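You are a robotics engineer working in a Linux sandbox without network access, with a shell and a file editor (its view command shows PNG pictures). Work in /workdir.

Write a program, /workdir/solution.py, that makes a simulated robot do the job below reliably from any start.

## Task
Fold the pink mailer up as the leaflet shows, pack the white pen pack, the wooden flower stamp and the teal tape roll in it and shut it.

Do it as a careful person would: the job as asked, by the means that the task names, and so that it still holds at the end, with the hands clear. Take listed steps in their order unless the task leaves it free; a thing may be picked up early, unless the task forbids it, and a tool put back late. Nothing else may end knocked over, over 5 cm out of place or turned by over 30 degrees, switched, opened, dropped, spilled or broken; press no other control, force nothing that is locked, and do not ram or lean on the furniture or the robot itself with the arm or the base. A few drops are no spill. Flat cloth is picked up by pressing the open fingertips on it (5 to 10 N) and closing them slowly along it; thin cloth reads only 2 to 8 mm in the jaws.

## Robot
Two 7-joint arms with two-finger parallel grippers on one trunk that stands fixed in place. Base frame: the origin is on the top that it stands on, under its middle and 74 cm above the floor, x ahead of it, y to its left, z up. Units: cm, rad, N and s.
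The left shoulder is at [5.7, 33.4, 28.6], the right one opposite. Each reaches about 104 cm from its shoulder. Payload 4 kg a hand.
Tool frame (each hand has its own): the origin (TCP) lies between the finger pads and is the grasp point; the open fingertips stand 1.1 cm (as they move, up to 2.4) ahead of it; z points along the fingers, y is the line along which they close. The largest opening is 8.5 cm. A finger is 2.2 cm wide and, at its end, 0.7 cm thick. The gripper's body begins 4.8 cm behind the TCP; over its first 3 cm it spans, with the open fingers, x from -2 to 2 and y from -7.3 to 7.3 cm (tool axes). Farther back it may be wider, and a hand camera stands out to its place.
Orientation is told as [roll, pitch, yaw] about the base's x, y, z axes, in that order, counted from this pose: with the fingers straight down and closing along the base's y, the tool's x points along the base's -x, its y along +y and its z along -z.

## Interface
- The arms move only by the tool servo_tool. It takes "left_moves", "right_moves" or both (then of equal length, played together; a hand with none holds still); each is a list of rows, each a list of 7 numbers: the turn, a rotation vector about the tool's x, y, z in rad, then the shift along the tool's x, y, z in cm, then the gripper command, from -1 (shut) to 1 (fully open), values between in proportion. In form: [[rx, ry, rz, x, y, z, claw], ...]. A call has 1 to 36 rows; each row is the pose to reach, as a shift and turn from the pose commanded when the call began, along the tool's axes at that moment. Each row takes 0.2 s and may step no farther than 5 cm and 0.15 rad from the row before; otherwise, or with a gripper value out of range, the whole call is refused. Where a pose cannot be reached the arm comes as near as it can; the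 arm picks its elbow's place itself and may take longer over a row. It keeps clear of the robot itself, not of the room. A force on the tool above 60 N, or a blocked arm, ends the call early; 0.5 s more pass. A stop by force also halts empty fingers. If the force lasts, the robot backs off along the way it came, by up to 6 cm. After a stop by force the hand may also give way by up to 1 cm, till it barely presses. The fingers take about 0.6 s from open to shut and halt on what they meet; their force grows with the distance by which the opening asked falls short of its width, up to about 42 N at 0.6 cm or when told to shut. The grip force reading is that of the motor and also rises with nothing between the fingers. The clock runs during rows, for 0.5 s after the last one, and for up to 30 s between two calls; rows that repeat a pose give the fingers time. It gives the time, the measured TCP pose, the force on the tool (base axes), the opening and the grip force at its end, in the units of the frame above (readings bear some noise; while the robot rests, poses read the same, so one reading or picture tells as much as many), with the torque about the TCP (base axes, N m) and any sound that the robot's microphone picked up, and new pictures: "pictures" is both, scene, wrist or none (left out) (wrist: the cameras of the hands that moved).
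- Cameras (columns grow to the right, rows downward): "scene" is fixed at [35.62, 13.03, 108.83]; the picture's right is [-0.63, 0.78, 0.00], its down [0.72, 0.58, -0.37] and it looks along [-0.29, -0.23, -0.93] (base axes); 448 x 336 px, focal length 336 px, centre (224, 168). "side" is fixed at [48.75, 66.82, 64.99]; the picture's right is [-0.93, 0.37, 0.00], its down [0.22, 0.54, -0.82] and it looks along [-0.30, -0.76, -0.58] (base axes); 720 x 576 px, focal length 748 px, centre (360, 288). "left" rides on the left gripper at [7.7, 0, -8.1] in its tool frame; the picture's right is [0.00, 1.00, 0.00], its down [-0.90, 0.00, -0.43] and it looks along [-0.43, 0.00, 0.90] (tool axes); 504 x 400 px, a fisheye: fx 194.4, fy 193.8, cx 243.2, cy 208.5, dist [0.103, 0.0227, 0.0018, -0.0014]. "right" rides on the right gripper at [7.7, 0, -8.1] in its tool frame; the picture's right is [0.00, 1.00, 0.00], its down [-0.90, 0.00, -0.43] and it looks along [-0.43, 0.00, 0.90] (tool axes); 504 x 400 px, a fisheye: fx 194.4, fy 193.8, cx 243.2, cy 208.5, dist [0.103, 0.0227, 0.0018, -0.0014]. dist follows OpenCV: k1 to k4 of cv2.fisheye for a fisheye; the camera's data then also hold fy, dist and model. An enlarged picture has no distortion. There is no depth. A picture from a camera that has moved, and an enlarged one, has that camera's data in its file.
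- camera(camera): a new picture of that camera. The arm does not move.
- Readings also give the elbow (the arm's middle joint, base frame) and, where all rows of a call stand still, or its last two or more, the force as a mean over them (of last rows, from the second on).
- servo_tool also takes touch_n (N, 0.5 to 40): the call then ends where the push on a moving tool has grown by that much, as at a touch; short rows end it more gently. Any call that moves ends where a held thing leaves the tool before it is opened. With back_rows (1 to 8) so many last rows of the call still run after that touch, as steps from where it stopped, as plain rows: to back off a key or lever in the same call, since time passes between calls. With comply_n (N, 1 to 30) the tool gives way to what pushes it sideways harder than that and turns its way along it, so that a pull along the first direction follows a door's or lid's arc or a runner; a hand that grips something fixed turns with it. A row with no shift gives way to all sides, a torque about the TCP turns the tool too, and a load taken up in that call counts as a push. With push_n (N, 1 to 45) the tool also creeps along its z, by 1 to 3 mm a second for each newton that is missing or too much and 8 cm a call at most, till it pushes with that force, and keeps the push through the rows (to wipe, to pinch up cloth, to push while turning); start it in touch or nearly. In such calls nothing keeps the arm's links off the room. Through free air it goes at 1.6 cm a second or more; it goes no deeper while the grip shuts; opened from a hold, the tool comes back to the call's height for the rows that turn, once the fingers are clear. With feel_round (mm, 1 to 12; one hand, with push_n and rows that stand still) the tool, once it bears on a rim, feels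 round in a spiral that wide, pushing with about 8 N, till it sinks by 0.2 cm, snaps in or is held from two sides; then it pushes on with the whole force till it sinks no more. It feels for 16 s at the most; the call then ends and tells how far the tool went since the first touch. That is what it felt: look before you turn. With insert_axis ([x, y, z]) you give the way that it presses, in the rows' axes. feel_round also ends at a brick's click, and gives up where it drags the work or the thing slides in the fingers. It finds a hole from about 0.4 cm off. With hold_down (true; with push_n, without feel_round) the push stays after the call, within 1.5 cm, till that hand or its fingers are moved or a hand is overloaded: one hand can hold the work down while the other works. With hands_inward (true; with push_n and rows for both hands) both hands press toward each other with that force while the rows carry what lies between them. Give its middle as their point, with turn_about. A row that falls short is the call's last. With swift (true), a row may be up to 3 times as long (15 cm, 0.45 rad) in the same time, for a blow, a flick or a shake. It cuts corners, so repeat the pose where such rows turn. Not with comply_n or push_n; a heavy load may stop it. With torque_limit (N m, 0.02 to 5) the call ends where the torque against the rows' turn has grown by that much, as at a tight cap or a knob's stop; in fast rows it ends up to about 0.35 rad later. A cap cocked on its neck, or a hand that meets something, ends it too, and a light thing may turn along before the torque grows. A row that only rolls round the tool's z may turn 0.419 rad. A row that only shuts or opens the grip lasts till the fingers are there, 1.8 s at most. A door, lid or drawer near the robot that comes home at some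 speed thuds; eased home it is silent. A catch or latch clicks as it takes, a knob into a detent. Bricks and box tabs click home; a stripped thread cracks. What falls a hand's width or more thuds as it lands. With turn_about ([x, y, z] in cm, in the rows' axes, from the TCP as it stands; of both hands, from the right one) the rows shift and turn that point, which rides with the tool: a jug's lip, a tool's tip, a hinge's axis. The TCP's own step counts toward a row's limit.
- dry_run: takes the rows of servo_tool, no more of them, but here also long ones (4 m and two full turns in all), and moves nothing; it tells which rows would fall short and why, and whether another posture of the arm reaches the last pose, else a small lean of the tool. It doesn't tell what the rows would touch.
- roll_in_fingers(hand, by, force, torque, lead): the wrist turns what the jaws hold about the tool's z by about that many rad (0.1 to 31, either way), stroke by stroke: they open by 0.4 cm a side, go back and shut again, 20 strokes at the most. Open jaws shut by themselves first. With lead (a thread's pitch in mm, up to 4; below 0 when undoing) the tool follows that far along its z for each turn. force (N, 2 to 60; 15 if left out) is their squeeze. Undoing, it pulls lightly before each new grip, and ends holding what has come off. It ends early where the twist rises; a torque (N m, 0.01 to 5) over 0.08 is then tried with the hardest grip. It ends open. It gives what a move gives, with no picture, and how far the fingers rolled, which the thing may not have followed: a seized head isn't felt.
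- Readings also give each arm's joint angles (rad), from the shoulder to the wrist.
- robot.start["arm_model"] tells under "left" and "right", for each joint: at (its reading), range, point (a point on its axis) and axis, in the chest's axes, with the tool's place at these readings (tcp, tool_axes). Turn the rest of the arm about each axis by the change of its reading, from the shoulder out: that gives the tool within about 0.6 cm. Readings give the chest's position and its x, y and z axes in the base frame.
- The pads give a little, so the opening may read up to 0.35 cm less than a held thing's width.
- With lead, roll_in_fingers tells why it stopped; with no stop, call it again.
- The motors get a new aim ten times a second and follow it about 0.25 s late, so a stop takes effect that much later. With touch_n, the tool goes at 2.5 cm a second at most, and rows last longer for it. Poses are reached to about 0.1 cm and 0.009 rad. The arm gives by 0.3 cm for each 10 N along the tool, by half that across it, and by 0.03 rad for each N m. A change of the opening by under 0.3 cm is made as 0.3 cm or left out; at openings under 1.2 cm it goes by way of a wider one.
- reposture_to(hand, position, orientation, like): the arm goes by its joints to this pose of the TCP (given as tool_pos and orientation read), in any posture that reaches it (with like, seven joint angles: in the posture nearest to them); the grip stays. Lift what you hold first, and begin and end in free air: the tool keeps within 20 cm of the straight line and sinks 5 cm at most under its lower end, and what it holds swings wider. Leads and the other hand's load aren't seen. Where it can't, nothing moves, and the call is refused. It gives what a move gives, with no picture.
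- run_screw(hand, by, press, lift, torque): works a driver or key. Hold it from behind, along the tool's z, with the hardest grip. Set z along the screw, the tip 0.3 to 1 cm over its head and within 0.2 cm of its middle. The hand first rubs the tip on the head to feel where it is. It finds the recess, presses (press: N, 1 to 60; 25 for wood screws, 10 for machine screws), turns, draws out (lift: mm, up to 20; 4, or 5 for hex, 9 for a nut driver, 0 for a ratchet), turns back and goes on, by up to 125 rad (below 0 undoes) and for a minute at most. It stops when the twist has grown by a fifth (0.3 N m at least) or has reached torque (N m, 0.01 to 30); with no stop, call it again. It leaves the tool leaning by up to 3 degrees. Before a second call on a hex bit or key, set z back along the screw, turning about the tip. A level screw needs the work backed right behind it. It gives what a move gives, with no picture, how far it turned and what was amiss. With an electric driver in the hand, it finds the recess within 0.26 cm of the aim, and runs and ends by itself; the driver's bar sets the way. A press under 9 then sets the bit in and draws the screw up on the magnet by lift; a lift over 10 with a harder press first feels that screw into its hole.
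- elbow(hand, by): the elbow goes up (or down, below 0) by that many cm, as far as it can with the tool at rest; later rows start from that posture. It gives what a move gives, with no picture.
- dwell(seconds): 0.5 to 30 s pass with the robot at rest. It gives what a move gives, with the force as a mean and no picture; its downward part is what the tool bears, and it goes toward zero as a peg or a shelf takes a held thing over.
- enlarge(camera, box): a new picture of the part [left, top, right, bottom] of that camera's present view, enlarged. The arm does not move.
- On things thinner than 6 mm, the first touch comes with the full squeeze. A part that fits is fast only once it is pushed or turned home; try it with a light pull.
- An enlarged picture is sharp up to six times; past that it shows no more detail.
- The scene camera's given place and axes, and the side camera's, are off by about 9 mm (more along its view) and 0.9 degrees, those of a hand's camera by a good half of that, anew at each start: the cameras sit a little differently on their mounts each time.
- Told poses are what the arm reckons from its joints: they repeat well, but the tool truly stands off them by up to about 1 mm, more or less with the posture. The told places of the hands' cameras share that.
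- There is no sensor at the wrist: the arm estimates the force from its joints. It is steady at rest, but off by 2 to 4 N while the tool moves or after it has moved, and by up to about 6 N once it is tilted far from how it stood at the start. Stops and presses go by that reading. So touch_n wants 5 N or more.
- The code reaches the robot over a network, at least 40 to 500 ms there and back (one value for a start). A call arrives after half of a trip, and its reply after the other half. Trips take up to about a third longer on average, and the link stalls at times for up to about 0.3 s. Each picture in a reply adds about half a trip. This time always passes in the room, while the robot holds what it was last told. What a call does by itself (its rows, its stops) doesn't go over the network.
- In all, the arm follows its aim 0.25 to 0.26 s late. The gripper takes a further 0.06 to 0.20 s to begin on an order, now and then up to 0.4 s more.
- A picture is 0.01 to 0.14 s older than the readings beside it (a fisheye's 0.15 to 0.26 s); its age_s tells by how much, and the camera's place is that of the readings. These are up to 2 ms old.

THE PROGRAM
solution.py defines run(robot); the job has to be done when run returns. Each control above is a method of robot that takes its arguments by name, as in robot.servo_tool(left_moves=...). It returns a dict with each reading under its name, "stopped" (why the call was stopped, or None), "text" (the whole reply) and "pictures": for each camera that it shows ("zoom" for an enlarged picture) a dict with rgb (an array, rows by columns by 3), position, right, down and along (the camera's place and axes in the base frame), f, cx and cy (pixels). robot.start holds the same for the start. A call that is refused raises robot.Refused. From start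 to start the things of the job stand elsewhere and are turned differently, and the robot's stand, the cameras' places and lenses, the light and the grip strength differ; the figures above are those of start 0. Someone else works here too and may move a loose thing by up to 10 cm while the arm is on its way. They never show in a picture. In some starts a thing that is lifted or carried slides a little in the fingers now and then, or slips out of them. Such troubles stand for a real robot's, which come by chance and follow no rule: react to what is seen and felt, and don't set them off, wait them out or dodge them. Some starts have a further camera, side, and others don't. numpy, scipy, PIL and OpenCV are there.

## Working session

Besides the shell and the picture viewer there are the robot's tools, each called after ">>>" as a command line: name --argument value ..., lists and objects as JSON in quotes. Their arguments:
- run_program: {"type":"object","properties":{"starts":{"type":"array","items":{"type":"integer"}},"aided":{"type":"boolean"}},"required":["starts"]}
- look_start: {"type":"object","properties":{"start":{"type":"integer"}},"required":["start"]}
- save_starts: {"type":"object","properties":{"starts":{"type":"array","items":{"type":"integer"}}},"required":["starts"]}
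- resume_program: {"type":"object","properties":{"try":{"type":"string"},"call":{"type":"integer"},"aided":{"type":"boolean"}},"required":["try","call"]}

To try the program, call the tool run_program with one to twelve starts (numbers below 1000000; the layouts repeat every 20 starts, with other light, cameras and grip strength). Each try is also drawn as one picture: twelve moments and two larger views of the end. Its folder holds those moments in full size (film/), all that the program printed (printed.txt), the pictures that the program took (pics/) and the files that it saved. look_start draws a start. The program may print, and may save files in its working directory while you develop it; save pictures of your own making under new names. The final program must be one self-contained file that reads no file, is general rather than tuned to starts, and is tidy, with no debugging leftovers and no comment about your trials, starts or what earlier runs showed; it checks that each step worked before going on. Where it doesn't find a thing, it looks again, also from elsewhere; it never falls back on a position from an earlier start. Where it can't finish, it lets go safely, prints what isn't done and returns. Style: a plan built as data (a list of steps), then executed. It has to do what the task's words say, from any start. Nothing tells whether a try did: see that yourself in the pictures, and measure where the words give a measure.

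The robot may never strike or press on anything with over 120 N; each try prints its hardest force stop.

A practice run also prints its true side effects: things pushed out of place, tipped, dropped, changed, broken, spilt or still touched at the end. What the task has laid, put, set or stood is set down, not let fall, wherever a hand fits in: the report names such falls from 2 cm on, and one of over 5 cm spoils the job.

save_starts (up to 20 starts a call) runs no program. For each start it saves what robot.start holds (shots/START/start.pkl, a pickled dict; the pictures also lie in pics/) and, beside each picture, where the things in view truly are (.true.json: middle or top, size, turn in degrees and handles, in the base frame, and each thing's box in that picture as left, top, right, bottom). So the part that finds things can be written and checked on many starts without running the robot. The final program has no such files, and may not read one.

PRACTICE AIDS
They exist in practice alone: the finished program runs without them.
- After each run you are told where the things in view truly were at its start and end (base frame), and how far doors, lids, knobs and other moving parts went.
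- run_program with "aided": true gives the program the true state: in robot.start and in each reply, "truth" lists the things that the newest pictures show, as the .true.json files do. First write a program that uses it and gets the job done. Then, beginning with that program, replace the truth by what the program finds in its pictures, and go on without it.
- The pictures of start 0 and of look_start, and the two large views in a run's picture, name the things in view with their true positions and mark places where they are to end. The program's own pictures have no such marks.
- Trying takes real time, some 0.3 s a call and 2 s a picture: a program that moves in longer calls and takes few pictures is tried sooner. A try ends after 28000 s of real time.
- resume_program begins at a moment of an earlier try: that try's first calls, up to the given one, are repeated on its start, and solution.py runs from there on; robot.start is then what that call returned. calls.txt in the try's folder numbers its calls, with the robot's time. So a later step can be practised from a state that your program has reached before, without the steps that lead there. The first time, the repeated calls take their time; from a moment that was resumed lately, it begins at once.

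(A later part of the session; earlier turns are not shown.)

View /workdir/v/scene_all.png

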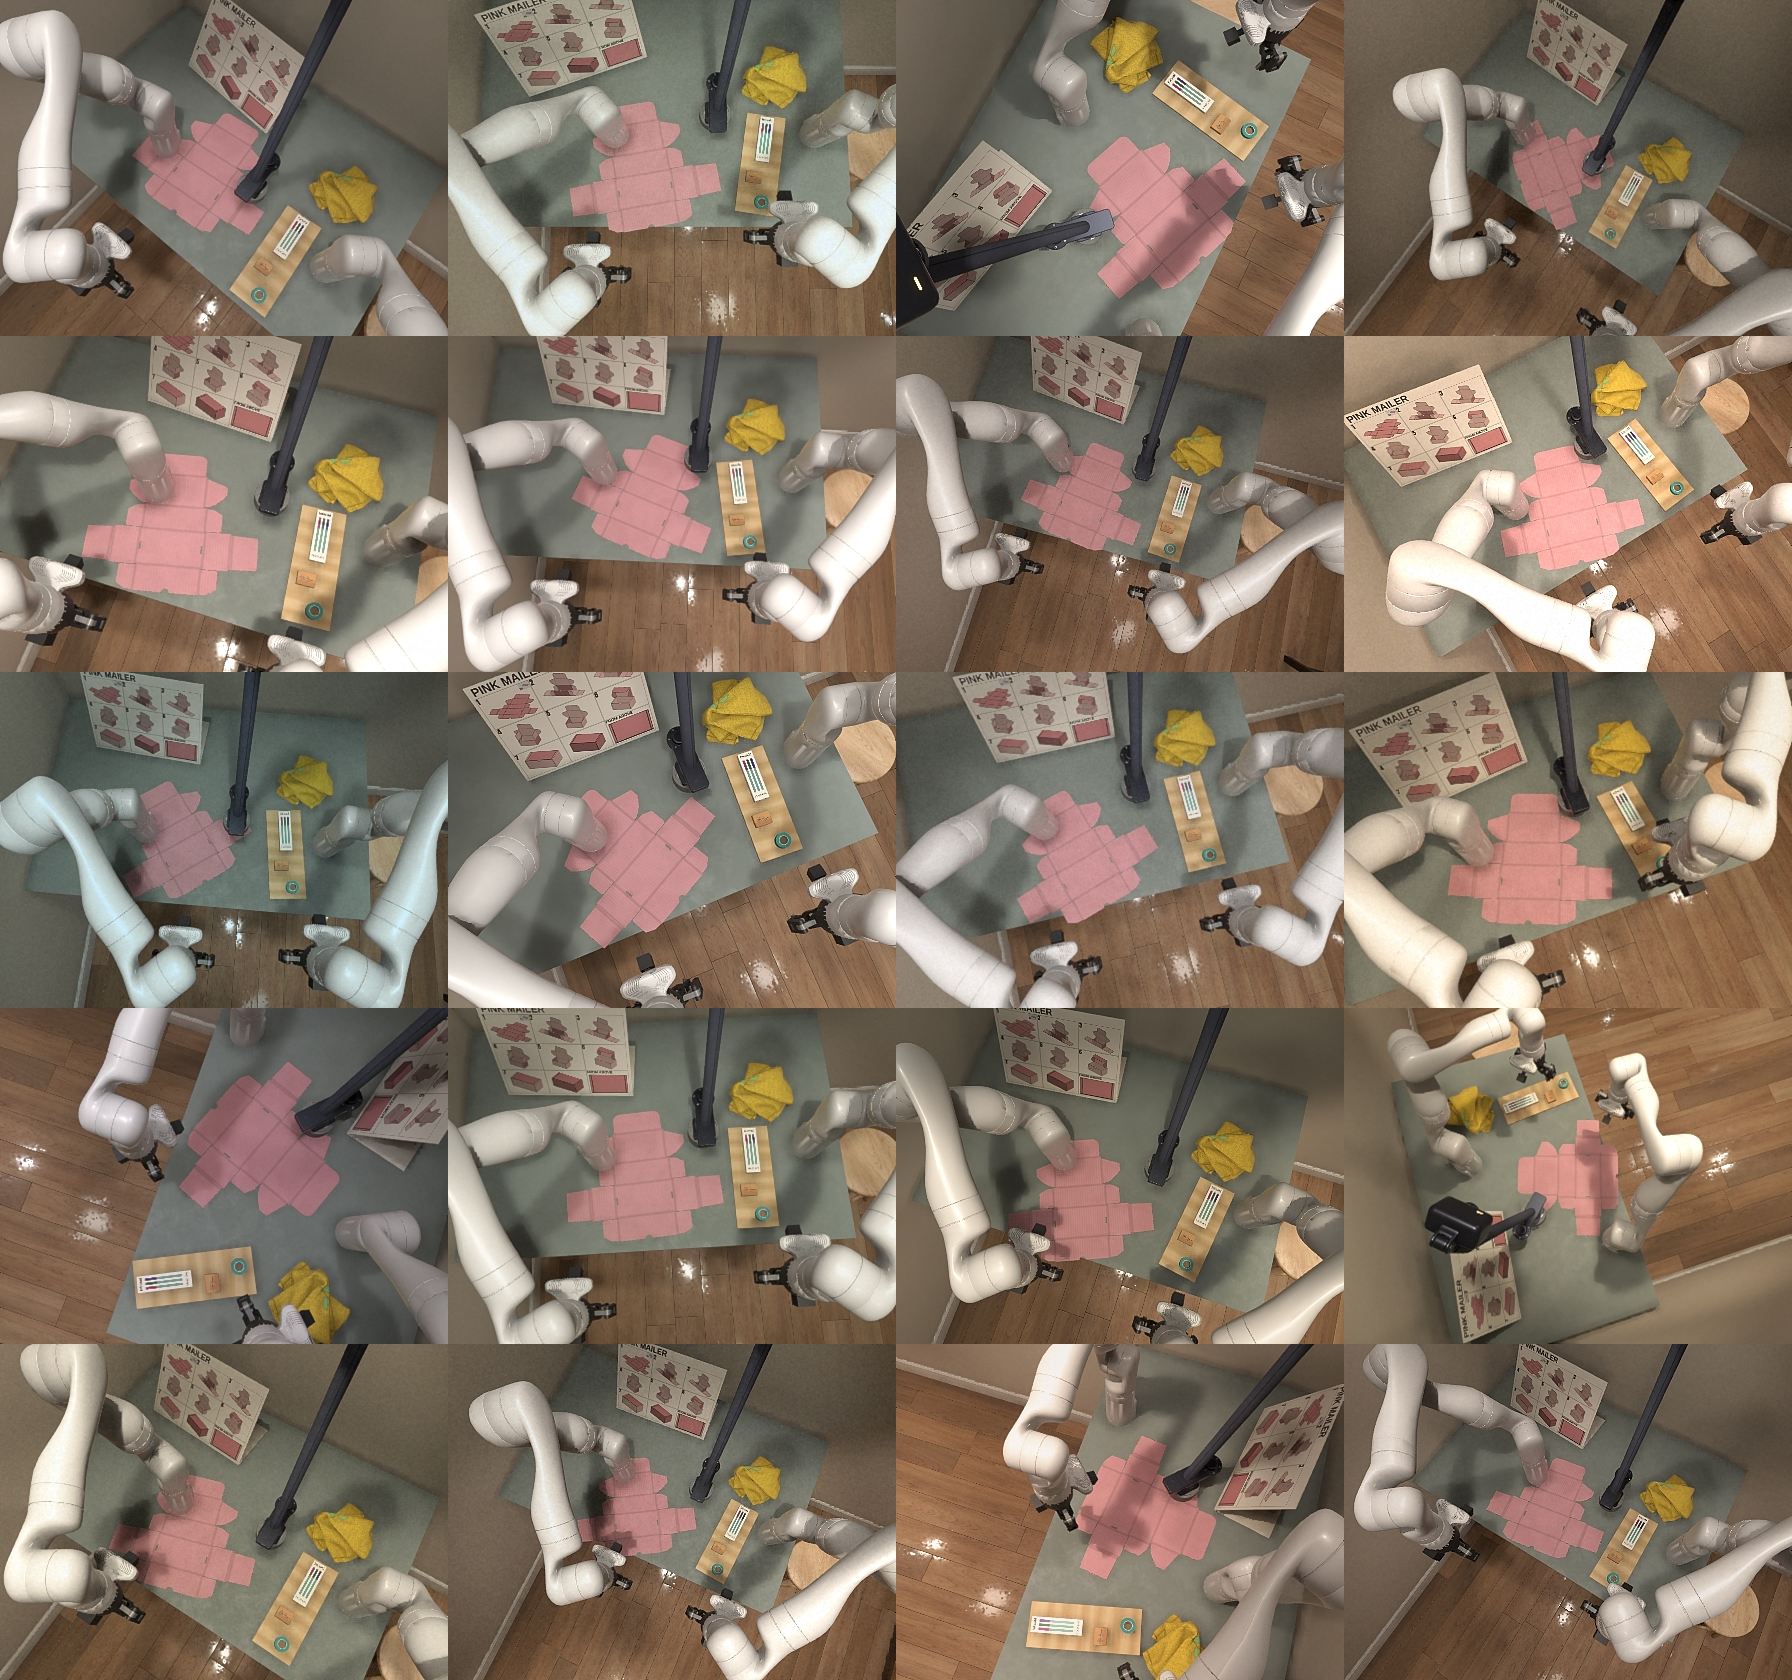

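View /workdir/v/side0.png

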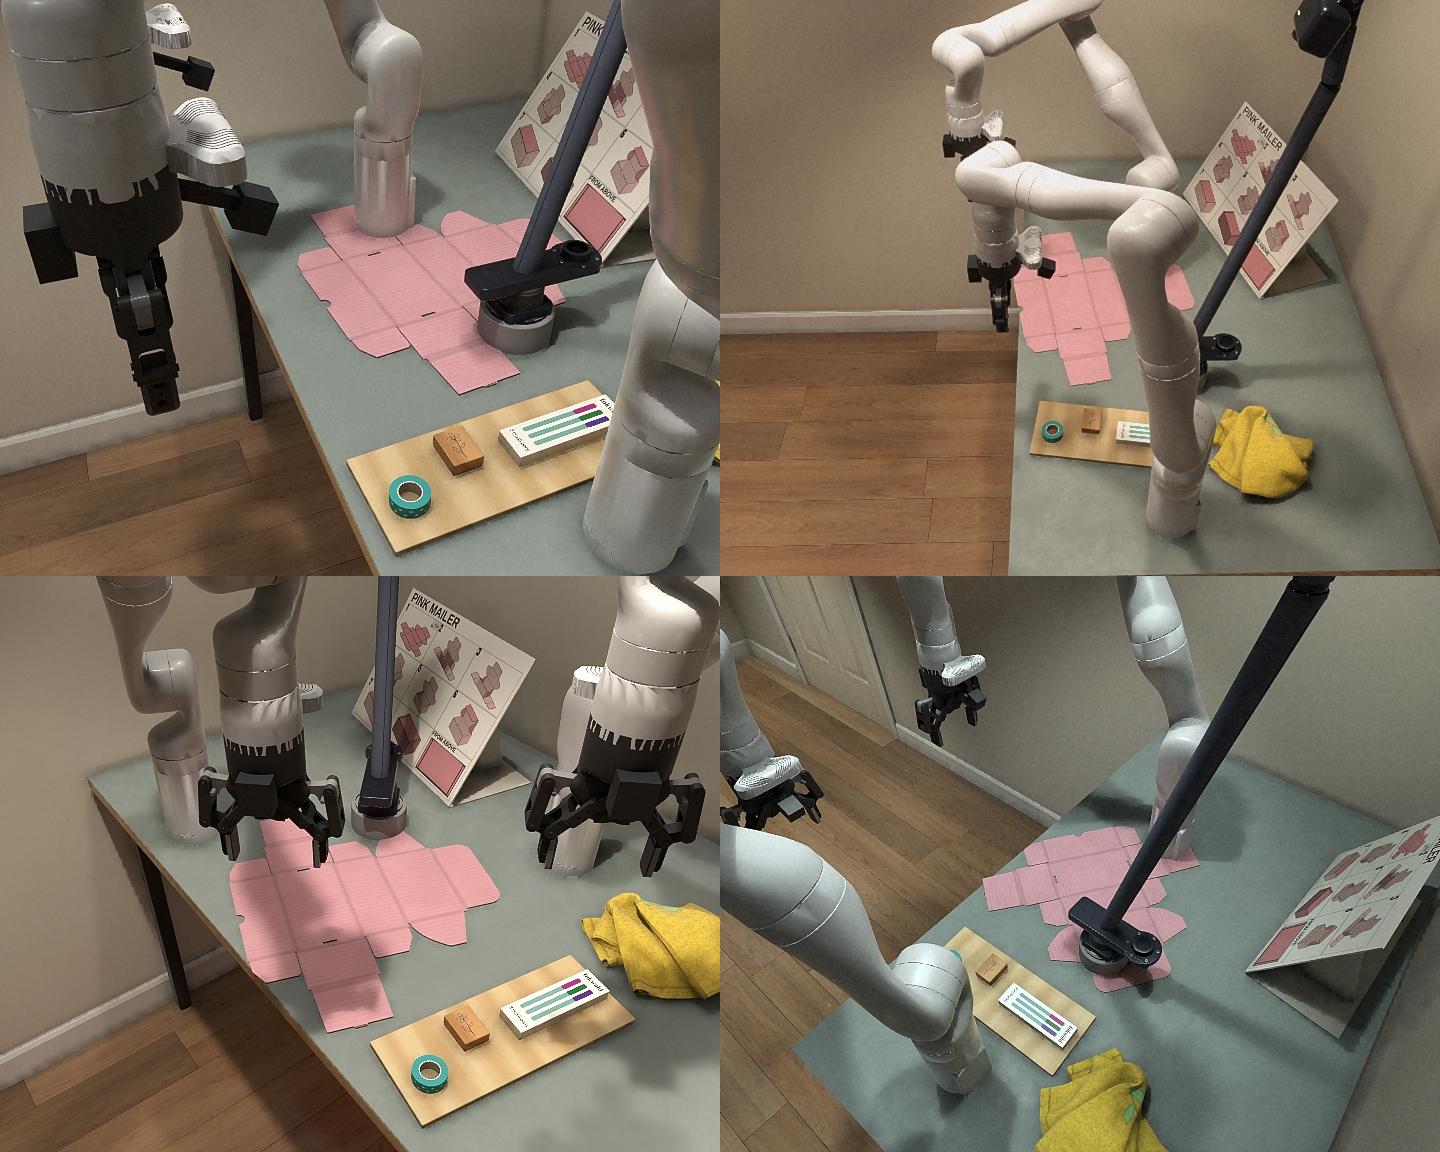

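```bash
cd /workdir; cat > t1.py <<'E'
import pickle,json,numpy as np,glob
parts={}
for i in range(20):
    T={}
    for f in glob.glob(f'shots/{i}/pics/*.true.json'):
        for th in json.load(open(f))['things']: T[th['name']]=th
    m=T['pink mailer']; a=np.radians(m['yaw'])
    fw=T['pink mailer front wall']; 
    a=np.arctan2(-fw['axis'][1],-fw['axis'][0])
    R=np.array([[np.cos(a),np.sin(a),0],[-np.sin(a),np.cos(a),0],[0,0,1]]); c=np.array(m['centre'])
    L=lambda p:(R@(np.array(p)-c))[:2].round(1)
    print(i,m['centre'][:2],m['yaw'],'Rbase',L([6,-33,0]),'Lbase',L([6,33,0]),'pole',L([0,0,0]),'pen',T['white pen pack']['centre'][:2],T['white pen pack']['yaw'],'tape',T['teal tape roll']['centre'][:2], [k for k in T if not k.startswith('pink mailer') and k not in ('white pen pack','teal tape roll','wooden flower stamp','order board')])
    for k,th in T.items():
        if 'pivot' in th:
            parts.setdefault(k,[]).append(np.r_[R@(np.array(th['centre'])-c),R@(np.array(th['pivot'])-c),R@np.array(th['axis']),R@(np.array(th['handles'][0])-c) if 'handles' in th else [0,0,0],th['shut_open']])
np.set_printoptions(suppress=True,linewidth=200)
for k,v in parts.items(): print(k,len(v),np.mean(v,0).round(2))
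E
python3 t1.py
cat > solution.py <<'E'
def run(robot):
    robot.enlarge(camera='scene', box=[0,20,170,160])
    robot.enlarge(camera='scene', box=[0,50,75,106])
    robot.enlarge(camera='scene', box=[60,30,135,86])
    robot.enlarge(camera='scene', box=[20,90,95,146])
    robot.enlarge(camera='scene', box=[80,65,155,121])
    robot.enlarge(camera='scene', box=[130,95,330,245])
E
```

```text
0 [10.1, -16.1] 94.0 Rbase [-16.6   5.3] Lbase [49.3  0.7] pole [16.8  9. ] pen [5.1, 19.5] 92.0 tape [25.5, 21.7] []
1 [24.4, -22.8] 100.0 Rbase [-6.9 19.9] Lbase [58.1  8.6] pole [26.6 20.1] pen [8.0, 16.2] 82.0 tape [28.5, 14.7] []
2 [22.9, -7.5] 24.0 Rbase [-25.9 -16.3] Lbase [ 1.2 43.9] pole [-17.8  16.2] pen [39.6, 27.8] 35.0 tape [52.5, 11.8] ['yellow t-shirt']
3 [14.6, -15.4] 54.0 Rbase [-19.3  -3.3] Lbase [34.3 35.2] pole [ 4.  20.8] pen [1.2, 18.6] 92.0 tape [21.6, 21.0] []
4 [21.9, -23.5] 102.0 Rbase [-6.1 17.5] Lbase [58.5  4.3] pole [27.4 16.8] pen [7.0, 16.0] 93.0 tape [27.4, 18.5] []
5 [20.2, -19.2] 70.0 Rbase [-17.9   8.5] Lbase [44.  31.5] pole [10.9 25.6] pen [8.3, 13.9] 98.0 tape [28.4, 18.1] []
6 [24.2, -20.0] 83.0 Rbase [-15.1  16.5] Lbase [50.4 24.4] pole [16.9 26.4] pen [8.7, 17.9] 87.0 tape [29.2, 18.1] []
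7 [22.4, -19.7] 72.0 Rbase [-17.6  11.6] Lbase [45.3 31.5] pole [12.  27.3] pen [9.0, 14.7] 95.0 tape [29.3, 18.2] []
8 [13.0, -16.6] 125.0 Rbase [-9.5 15.1] Lbase [ 44.7 -22.6] pole [21.1  1.2] pen [2.1, 18.0] 95.0 tape [22.4, 21.4] []
9 [21.4, -21.3] 118.0 Rbase [-3.1 19.1] Lbase [ 55.2 -12. ] pole [28.9  8.8] pen [7.5, 17.0] 87.0 tape [28.1, 17.3] []
10 [24.8, -22.1] 107.0 Rbase [-5.  21.1] Lbase [58.2  2.1] pole [28.3 17.3] pen [7.7, 16.7] 90.0 tape [28.2, 18.3] []
11 [20.1, -20.8] 69.0 Rbase [-16.4   9. ] Lbase [45.5 32. ] pole [12.5 26.1] pen [8.3, 15.1] 96.0 tape [28.5, 18.9] []
12 [19.4, -5.6] 23.0 Rbase [-23. -20.] Lbase [ 2.7 40.8] pole [-15.7  12.7] pen [58.1, 21.6] -109.0 tape [38.3, 27.0] ['yellow t-shirt']
13 [20.3, -19.9] 94.0 Rbase [-12.2  15.1] Lbase [53.7 11.1] pole [21.1 19.1] pen [7.0, 14.7] 90.0 tape [27.5, 16.2] []
14 [25.5, -20.0] 112.0 Rbase [-4.7 23. ] Lbase [56.4 -2. ] pole [28.2 16. ] pen [7.4, 19.3] 80.0 tape [27.9, 17.4] []
15 [24.4, -12.3] 27.0 Rbase [-25.8 -10.2] Lbase [ 4.  48.7] pole [-16.2  22. ] pen [39.1, 27.5] 50.0 tape [55.8, 15.6] []
16 [21.1, -22.3] 106.0 Rbase [-6.  17.5] Lbase [57.3 -1. ] pole [27.3 14. ] pen [8.0, 18.4] 89.0 tape [28.6, 19.4] []
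17 [24.4, -18.8] 120.0 Rbase [-3.1 23. ] Lbase [54.1 -9.9] pole [28.5 11.8] pen [7.4, 19.0] 85.0 tape [27.9, 18.6] []
18 [19.2, -3.5] 39.0 Rbase [-28.8 -14.7] Lbase [12.7 36.7] pole [-12.7  14.8] pen [54.0, 21.0] -121.0 tape [35.7, 30.3] ['yellow t-shirt']
19 [21.8, -19.2] 99.0 Rbase [-11.1  17.8] Lbase [54.1  7.3] pole [22.4 18.5] pen [7.5, 14.8] 89.0 tape [28.0, 15.9] []
pink mailer front wall 20 [ 0.01 -8.76  0.    0.   -5.14  0.   -1.    0.    0.    0.    0.    0.   90.    0.  ]
pink mailer right front ear 20 [11.28 -8.62  0.    8.99 -8.86  0.   -0.   -1.    0.   12.94 -8.24  0.   90.    0.  ]
pink mailer left front ear 19 [-11.27  -8.65   0.    -8.97  -8.89   0.     0.     1.     0.   -12.94  -8.28   0.    90.     0.  ]
pink mailer left outer wall 12 [-13.    -0.01   0.    -9.34  -0.     0.     0.     1.     0.     0.     0.     0.    90.     0.  ]
pink mailer left wall top 12 [-16.97  -0.01   0.   -16.62  -0.02   0.     0.     1.     0.     0.     0.     0.    90.     0.  ]
pink mailer left inner wall 11 [-20.86  -0.01   0.   -17.31  -0.01   0.     0.     1.     0.   -23.71  -0.04   0.    90.     0.  ]
pink mailer right inner wall 16 [20.87  0.02  0.   17.31  0.03  0.    0.   -1.    0.   23.72  0.03  0.   90.    0.  ]
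pink mailer right wall top 18 [16.99  0.01  0.   16.63  0.02  0.   -0.   -1.    0.    0.    0.    0.   90.    0.  ]
pink mailer left back ear 8 [-11.26   8.65   0.    -8.99   8.88   0.     0.     1.     0.   -12.93   8.29   0.    90.     0.  ]
pink mailer right outer wall 18 [13.01  0.02  0.    9.33  0.01  0.   -0.   -1.    0.    0.    0.    0.   90.    0.  ]
pink mailer right back ear 8 [11.26  8.67  0.    8.99  8.89  0.    0.   -1.    0.   12.93  8.29  0.   90.    0.  ]
pink mailer back wall 6 [ 0.01  8.83  0.   -0.01  5.16  0.    1.   -0.    0.    0.    0.    0.   90.    0.  ]
pink mailer right lid wing 4 [10.81 17.38  0.    8.17 17.28  0.   -0.   -1.    0.   13.73 18.29  0.   90.    0.  ]
pink mailer lid 1 [-0.01 17.49  0.   -0.08 12.48  0.    1.   -0.    0.    0.    0.    0.   90.    0.  ]
```

>>> run_program --starts '[7]' --aided true

```text
start 7: the program ran to its end; ended at 4 s after 6 calls; force stops 0; side effects: none; picture: runs/002_start7/film.png
truly, at the start (base frame, cm): pink mailer middle [22.4, -19.7, 0.2], turned 72.0 degrees; white pen pack middle [9.0, 14.7, 1.8], turned 95.0 degrees; pink mailer inside top [22.0, -19.5, 0.3], turned 72.0 degrees; wooden flower stamp middle [21.9, 14.0, 1.8], turned -175.0 degrees; teal tape roll middle [29.3, 18.2, 1.7], turned 95.0 degrees; pink mailer right inner wall middle [28.6, 0.2, 0.2], turned to 0.0 degrees (shut 90.0, open 0.0); pink mailer right wall top middle [27.5, -3.5, 0.2], turned to 0.0 degrees (shut 90.0, open 0.0); pink mailer front wall middle [30.7, -22.3, 0.2], turned to -0.0 degrees (shut 90.0, open 0.0); pink mailer right front ear middle [34.0, -11.5, 0.2], turned to -0.0 degrees (shut 90.0, open 0.0); pink mailer right outer wall middle [26.3, -7.3, 0.2],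 turned to -0.0 degrees (shut 90.0, open 0.0); pink mailer left front ear middle [27.2, -33.0, 0.2], turned to -0.0 degrees (shut 90.0, open 0.0); order board middle [17.0, 15.5, 0.5], turned 95.0 degrees; pink mailer right back ear middle [17.5, -6.3, 0.2], turned to 0.0 degrees (shut 90.0, open 0.0); pink mailer left outer wall middle [18.4, -32.1, 0.2], turned to -0.0 degrees (shut 90.0, open 0.0); pink mailer left wall top middle [17.2, -35.9, 0.2], turned to 0.0 degrees (shut 90.0, open 0.0)
truly, at the end (base frame, cm): pink mailer middle [22.4, -19.7, 0.2], turned 72.0 degrees; white pen pack middle [9.0, 14.7, 1.8], turned 95.0 degrees; pink mailer inside top [22.0, -19.5, 0.3], turned 72.0 degrees; wooden flower stamp middle [21.9, 14.0, 1.8], turned -175.0 degrees; teal tape roll middle [29.3, 18.2, 1.7], turned 95.0 degrees; pink mailer right inner wall middle [28.6, 0.2, 0.2], turned to 0.0 degrees (shut 90.0, open 0.0); pink mailer right wall top middle [27.5, -3.5, 0.2], turned to 0.0 degrees (shut 90.0, open 0.0); pink mailer front wall middle [30.7, -22.3, 0.2], turned to -0.0 degrees (shut 90.0, open 0.0); pink mailer right front ear middle [34.0, -11.5, 0.2], turned to -0.0 degrees (shut 90.0, open 0.0); pink mailer right outer wall middle [26.3, -7.3, 0.2], turned to -0.0 degrees (shut 90.0, open 0.0); pink mailer left front ear middle [27.2, -33.0, 0.2], turned to -0.0 degrees (shut 90.0, open 0.0); order board middle [17.0, 15.5, 0.5], turned 95.0 degrees; pink mailer right back ear middle [17.5, -6.3, 0.2], turned to 0.0 degrees (shut 90.0, open 0.0); pink mailer left outer wall middle [18.4, -32.1, 0.2], turned to -0.0 degrees (shut 90.0, open 0.0); pink mailer left wall top middle [17.2, -35.9, 0.2], turned to 0.0 degrees (shut 90.0, open 0.0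)
truly, parts that move: pink mailer right inner wall turns from 90 (shut) to 0 (open) degrees: 0 at the start, 0 to 0 on the way, 0 at the end; pink mailer right wall top turns from 90 (shut) to 0 (open) degrees: 0 at the start, 0 to 0 on the way, 0 at the end; pink mailer front wall turns from 90 (shut) to 0 (open) degrees: -0 at the start, -0 to -0 on the way, -0 at the end; pink mailer right front ear turns from 90 (shut) to 0 (open) degrees: -0 at the start, -0 to -0 on the way, -0 at the end; pink mailer right outer wall turns from 90 (shut) to 0 (open) degrees: -0 at the start, -0 to -0 on the way, -0 at the end; pink mailer left front ear turns from 90 (shut) to 0 (open) degrees: -0 at the start, -0 to -0 on the way, -0 at the end; pink mailer right back ear turns from 90 (shut) to 0 (open) degrees: 0 at the start, 0 to 0 on the way, 0 at the end; pink mailer left outer wall turns from 90 (shut) to 0 (open) degrees: -0 at the start, -0 to -0 on the way, -0 at the end
```

```bash
cd /workdir; ls -R runs | head -50; cat runs/002_start7/calls.txt; cat runs/002_start7/pics/*zoom.json | head -3; python3 -c "
from PIL import Image
import glob
for f in sorted(glob.glob('runs/002_start7/pics/*.png')): print(f,Image.open(f).size)"
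```

```text
runs:
002_start7

runs/002_start7:
calls.txt
film
film.png
pics
printed.txt
solution.py

runs/002_start7/film:
00_0s.png
01_0s.png
02_0s.png
03_0s.png
04_0s.png
05_0s.png
06_4s.png
07_4s.png
08_4s.png
09_4s.png
10_4s.png
11_4s.png

runs/002_start7/pics:
000_left.json
000_left.png
000_right.json
000_right.png
000_scene.json
000_scene.png
000_side.json
000_side.png
001_zoom.json
001_zoom.png
002_zoom.json
002_zoom.png
003_zoom.json
003_zoom.png
004_zoom.json
004_zoom.png
005_zoom.json
005_zoom.png
006_zoom.json
006_zoom.png
1 0.3 s enlarge
2 1.0 s enlarge
3 1.7 s enlarge
4 2.3 s enlarge
5 2.9 s enlarge
6 3.5 s enlarge
{"position": [33.29, -28.28, 115.15], "right": [0.5158, 0.8567, 0.0], "down": [0.8415, -0.5066, -0.1874], "along": [-0.1606, 0.0967, -0.9823], "f": 800.0, "cx": 537.6, "cy": 355.2, "age_s": 0.112}{"position": [33.29, -28.28, 115.15], "right": [0.5158, 0.8567, 0.0], "down": [0.8415, -0.5066, -0.1874], "along": [-0.1606, 0.0967, -0.9823], "f": 1991.1, "cx": 1338.0, "cy": 705.6, "age_s": 0.117}{"position": [33.29, -28.28, 115.15], "right": [0.5158, 0.8567, 0.0], "down": [0.8415, -0.5066, -0.1874], "along": [-0.1606, 0.0967, -0.9823], "f": 1991.1, "cx": 979.6, "cy": 825.1, "age_s": 0.059}{"position": [33.29, -28.28, 115.15], "right": [0.5158, 0.8567, 0.0], "down": [0.8415, -0.5066, -0.1874], "along": [-0.1606, 0.0967, -0.9823], "f": 1991.1, "cx": 1218.6, "cy": 466.7, "age_s": 0.08}{"position": [33.29, -28.28, 115.15], "right": [0.5158, 0.8567, 0.0], "down": [0.8415, -0.5066, -0.1874], "along": [-0.1606, 0.0967, -0.9823], "f": 1991.1, "cx": 860.2, "cy": 616.0, "age_s": 0.102}{"position": [33.29, -28.28, 115.15], "right": [0.5158, 0.8567, 0.0], "down": [0.8415, -0.5066, -0.1874], "along": [-0.1606, 0.0967, -0.9823], "f": 746.7, "cx": 210.6, "cy": 163.5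, "age_s": 0.093}runs/002_start7/pics/000_left.png (504, 400)
runs/002_start7/pics/000_right.png (504, 400)
runs/002_start7/pics/000_scene.png (448, 336)
runs/002_start7/pics/000_side.png (720, 576)
runs/002_start7/pics/001_zoom.png (448, 336)
runs/002_start7/pics/002_zoom.png (448, 336)
runs/002_start7/pics/003_zoom.png (448, 336)
runs/002_start7/pics/004_zoom.png (448, 336)
runs/002_start7/pics/005_zoom.png (448, 336)
runs/002_start7/pics/006_zoom.png (448, 336)
```

View /workdir/runs/002_start7/film.png

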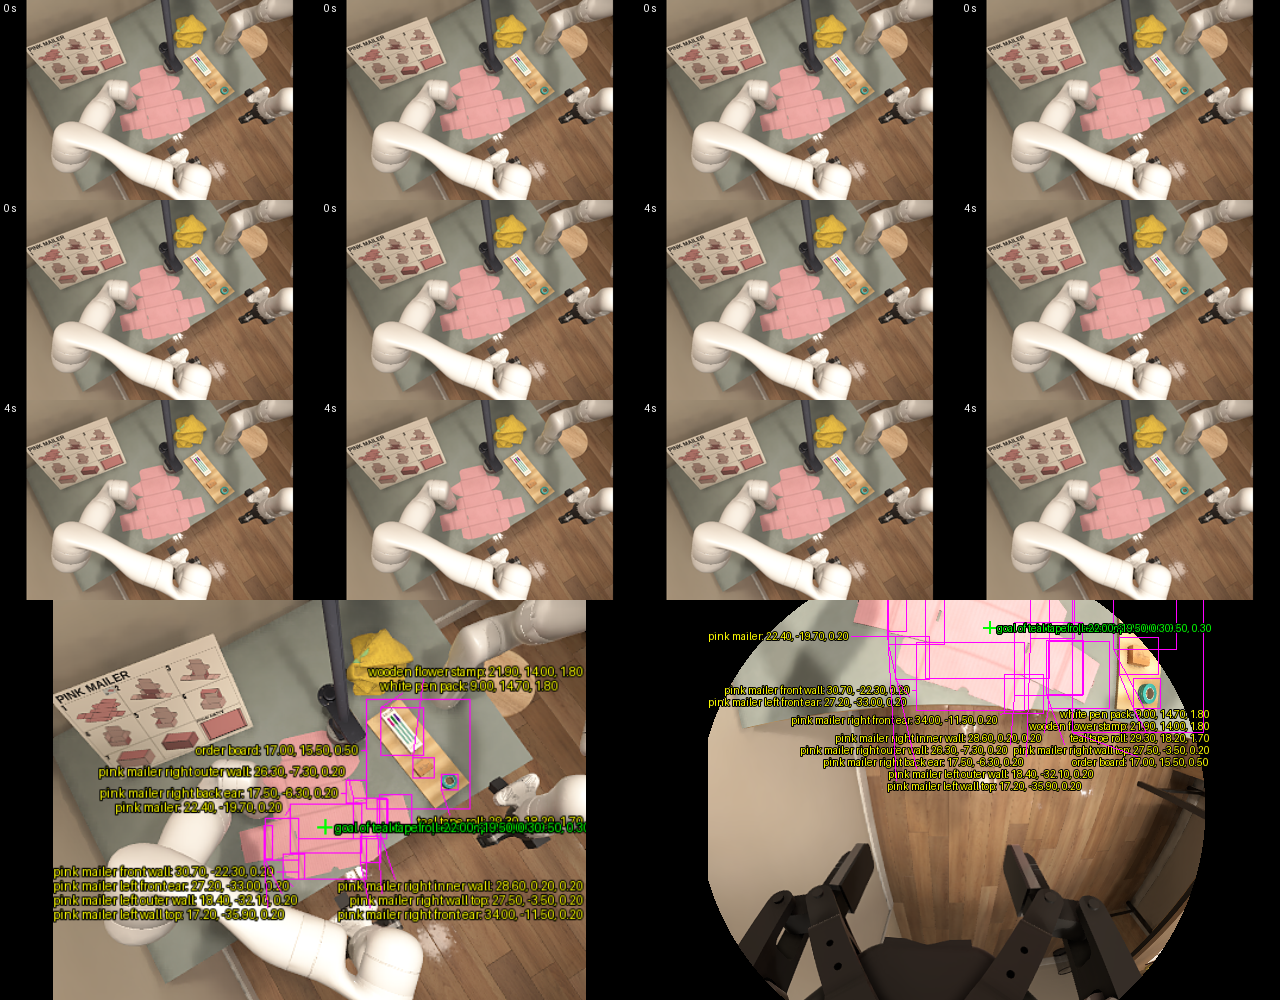

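```bash
cd /workdir; cat > mont.py <<'E'
import sys,glob
from PIL import Image,ImageDraw
def mont(files,out,cols=3,w=None):
    ims=[Image.open(f).convert('RGB') for f in files]
    w=w or ims[0].size[0]
    ims=[i.resize((w,int(i.size[1]*w/i.size[0])),Image.LANCZOS) for i in ims]
    h=max(i.size[1] for i in ims); rows=(len(ims)+cols-1)//cols
    M=Image.new('RGB',(w*min(cols,len(ims)),h*rows))
    for k,(i,f) in enumerate(zip(ims,files)):
        d=ImageDraw.Draw(i); t=f.split('/')[-1][:-4]; d.rectangle([0,0,6*len(t)+4,12],fill='black'); d.text((2,0),t,fill='yellow')
        M.paste(i,(w*(k%cols),h*(k//cols)))
    M.save(out)
if __name__=='__main__':
    mont(sys.argv[3:],'v/m.png',int(sys.argv[1]),int(sys.argv[2]))
E
python3 mont.py 2 760 runs/002_start7/pics/00[1-6]_zoom.png
```

```text
(no output)
```

View /workdir/v/m.png

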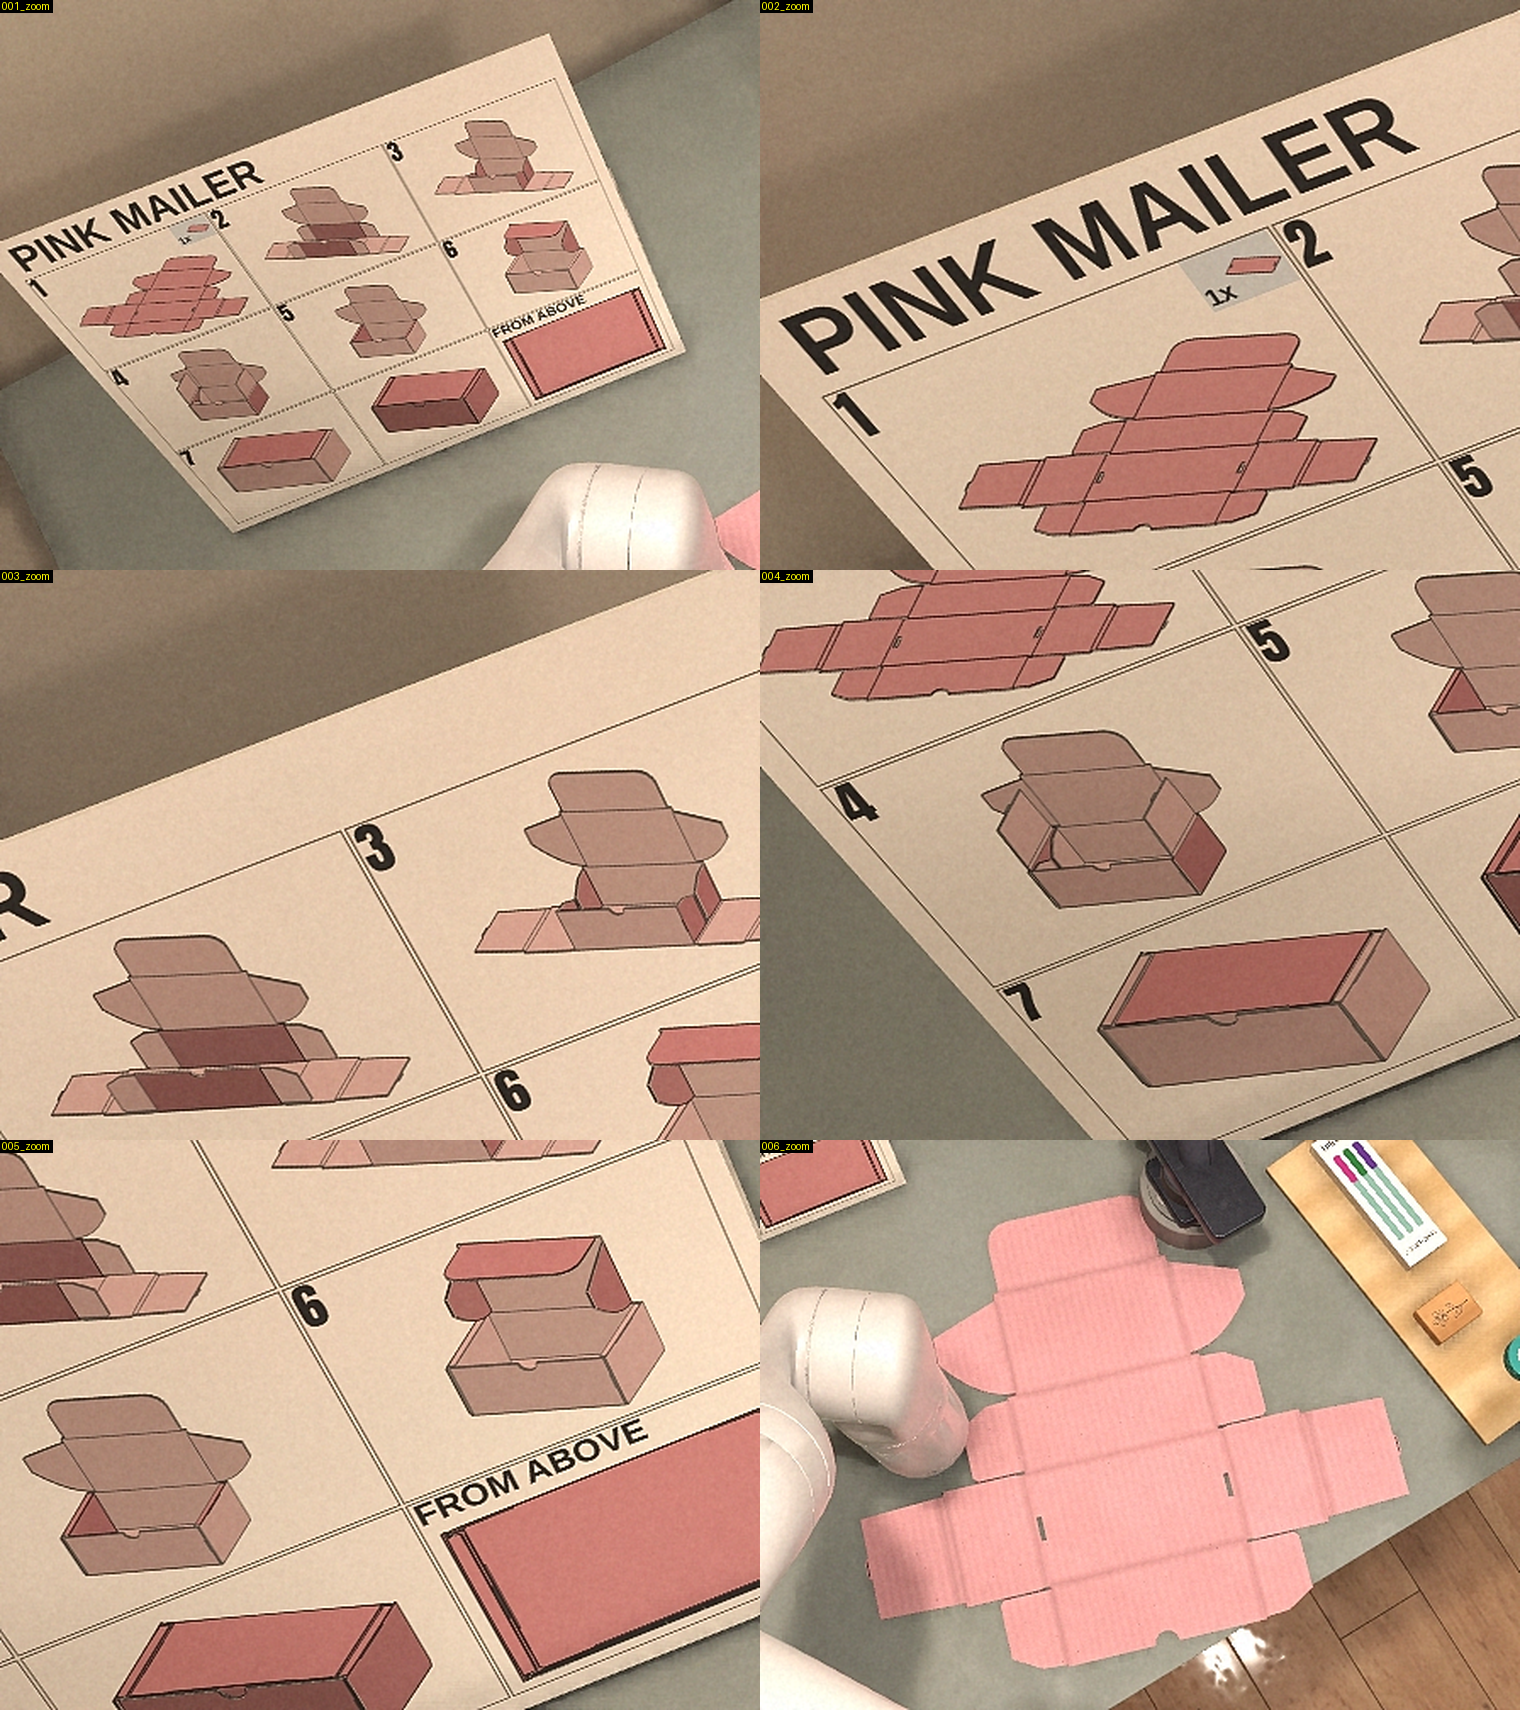

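```bash
cd /workdir; python3 -c "
import numpy,scipy,cv2,PIL;print(numpy.__version__,scipy.__version__,cv2.__version__,PIL.__version__)
import importlib
for m in ['matplotlib','numba','skimage']:
    print(m, importlib.util.find_spec(m) is not None)
"; which gcc g++ cc
cat > lib0.py <<'E'
import numpy as np, time
from scipy.spatial.transform import Rotation as Rot
np.set_printoptions(suppress=True,precision=2,linewidth=200)
R0=np.diag([-1.,1,-1])
A=lambda *a:np.array(a,float)
def unit(v): v=np.asarray(v,float); return v/np.linalg.norm(v)
def rot(ax,deg): return Rot.from_rotvec(unit(ax)*np.radians(deg)).as_matrix()
def frame(z,x):
    z=unit(z); x=np.asarray(x,float); x=unit(x-z*(x@z)); return np.c_[x,np.cross(z,x),z]
class Bot:
    def __init__(s,robot):
        s.r=robot; s.last=robot.start; s.cmd={h:s.pose(h) for h in('left','right')}
        s.g={h:(s.last[h+'_gripper_width']/8.5*2-1 if s.last[h+'_gripper_width']>0.5 else -1) for h in('left','right')}
        for h in s.g: s.g[h]=float(np.clip(s.g[h],-1,1))
        s.T={}; s.n=0; s.upd(robot.start)
    def upd(s,r):
        if 'left_tool_pos' in r: s.last=r
        t=r.get('truth')
        if t:
            if isinstance(t,dict): t=t['things']
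            s.fresh={th['name']:th for th in t}; s.T.update(s.fresh)
    def pose(s,h):
        return A(*s.last[h+'_tool_pos']),Rot.from_euler('xyz',s.last[h+'_orientation']).as_matrix()@R0
    def force(s,h): return A(*s.last[h+'_wrist_force'])
    def call(s,name,**kw):
        s.n+=1; r=getattr(s.r,name)(**kw); s.upd(r); return r
    def move(s,step=4.0,ang=0.14,say=None,**kw):
        """left/right = list of (p,R,g)"""
        paths={h:kw.pop(h) for h in('left','right') if h in kw}
        paths={h:(p if isinstance(p,list) else [p]) for h,p in paths.items()}
        m=max(len(p) for p in paths.values()); rows={h:[] for h in paths}
        cur={h:(*s.cmd[h],s.g[h]) for h in paths}
        for k in range(m):
            tg={}; n=1
            for h,p in paths.items():
                t=list(p[min(k,len(p)-1)])+[None,None]; t=[cur[h][i] if t[i] is None else t[i] for i in range(3)]; tg[h]=t
                n=max(n,int(np.ceil(np.linalg.norm(t[0]-cur[h][0])/step)),int(np.ceil(Rot.from_matrix(cur[h][1].T@t[1]).magnitude()/ang)))
            for h in paths:
                rv=Rot.from_matrix(cur[h][1].T@tg[h][1]).as_rotvec()
                for i in range(1,n+1):
                    rows[h].append((cur[h][0]+(tg[h][0]-cur[h][0])*i/n,cur[h][1]@Rot.from_rotvec(rv*i/n).as_matrix(),tg[h][2]))
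                cur[h]=tg[h]
        N=len(next(iter(rows.values())))
        for a in range(0,N,36):
            arg={}
            for h in paths:
                p0,Q=s.cmd[h]
                arg[h+'_moves']=[[*map(float,Rot.from_matrix(Q.T@R).as_rotvec()),*map(float,Q.T@(p-p0)),float(g)] for p,R,g in rows[h][a:a+36]]
            k2=dict(kw)
            if a+36<N: k2.pop('pictures',None)
            r=s.call('servo_tool',**arg,**k2)
            bad=False
            for h in paths:
                p,R,g=rows[h][a:a+36][-1]; s.g[h]=g; s.cmd[h]=(p,R)
                mp,mR=s.pose(h); e=np.linalg.norm(mp-p); ea=Rot.from_matrix(mR.T@R).magnitude()
                if say or e>0.5 or ea>0.05 or r['stopped']: print(f'#{s.n} t={r["time_s"]}',say,h,'pos',mp,'err',mp-p,round(ea,3),'F',s.force(h),'w',r[h+'_gripper_width'],r['stopped'] or '')
                if r['stopped'] or e>0.8 or ea>0.08 or 'push_n' in kw: s.cmd[h]=(mp,mR); bad=True
            ex=[l for l in r['text'].split('\n') if not l.startswith(('left_','right_','time_s','chest'))]
            if ex: print('   >>',' | '.join(ex)[:500])
            if r['stopped']: break
        return r
    def rep(s,h,p,R,like=None):
        kw={} if like is None else dict(like=[float(x) for x in like])
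        r=s.call('reposture_to',hand=h,position=[float(x) for x in p],orientation=[float(x) for x in Rot.from_matrix(R@R0).as_euler('xyz')],**kw)
        s.cmd[h]=(A(*p),R); print('rep',h,s.pose(h)[0]-p,r[h+'_joint angles'],r['stopped']); return r
    def box(s):
        m=s.T['pink mailer']; a=m['yaw']; c=A(*m['centre']); c[2]=0
        if 'pink mailer front wall' in s.T:
            ax=s.T['pink mailer front wall']['axis']; a2=np.degrees(np.arctan2(-ax[1],-ax[0]))
            a=a+((a2-a+90)%180-90)*.6
        return c,rot([0,0,1],a)
    def state(s,tag='',cam=None):
        if cam: s.call('camera',camera=cam)
        m=s.T['pink mailer']
        print(f'#{s.n}',tag,'box',m['centre'],m['yaw'],m.get('tilt'),{''.join(w[0] for w in k.split()[2:]):v['now'] for k,v in sorted(s.fresh.items()) if 'now' in v and abs(v['now'])>0.5})
E
cat > e1.py <<'E'
def run(robot):
    b=Bot(robot); print(robot.start.keys()); print(type(robot.start['truth']))
    c,M=b.box(); W=lambda *p:c+M@A(*p); D=lambda *p:M@A(*p)
    tip=lambda p,R:(p-2.4*R[:,2],R,-1)
    t0=time.time()
    # left holds the floor, leaning toward the back right
    Rl=frame(D(-.35,-.3,-1),D(0,1,0))
    Rl=frame(D(-.35,-.3,-1),A(-1,0,0))
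    Rr=frame(D(0,.35,-1),D(0,-1,0))
    b.move(right=(A(42,-25,25),rot([0,0,1],-90)@R0,-1),say='r')
    b.move(right=(A(42,-25,25),rot([0,0,1],-180)@R0,-1),say='r')
    b.move(left=tip(W(4,0,10),Rl),right=tip(W(-3,-15,10),Rr),say='a',pictures='scene')
    print(b.last['text'])
    b.move(left=tip(W(4,0,1.5),Rl),right=tip(W(-3,-15,2),Rr),say='a')
    b.move(left=[(None,)]*6,push_n=12,hold_down=True,say='hold')
    print(b.last['text'])
    b.move(right=tip(W(-3,-15,-1),Rr),touch_n=5,step=.2,say='touch')
    print(b.last['text'])
    b.state('',cam='side'); print(time.time()-t0)
    b.move(right=tip(W(-3,-15,1.5),Rr),say='up',pictures='both')
    print(b.last.keys())
    r=b.call('dry_run',right_moves=[[0,0,0,-20,0,0,-1]]); print(r)
E
cat lib0.py e1.py > solution.py
```

```text
2.3.5 1.16.1 4.12.0 12.3.0
matplotlib False
numba False
skimage False
which: no gcc in (/usr/local/sbin:/usr/local/bin:/usr/sbin:/usr/bin:/sbin:/bin)
which: no g++ in (/usr/local/sbin:/usr/local/bin:/usr/sbin:/usr/bin:/sbin:/bin)
which: no cc in (/usr/local/sbin:/usr/local/bin:/usr/sbin:/usr/bin:/sbin:/bin)
```

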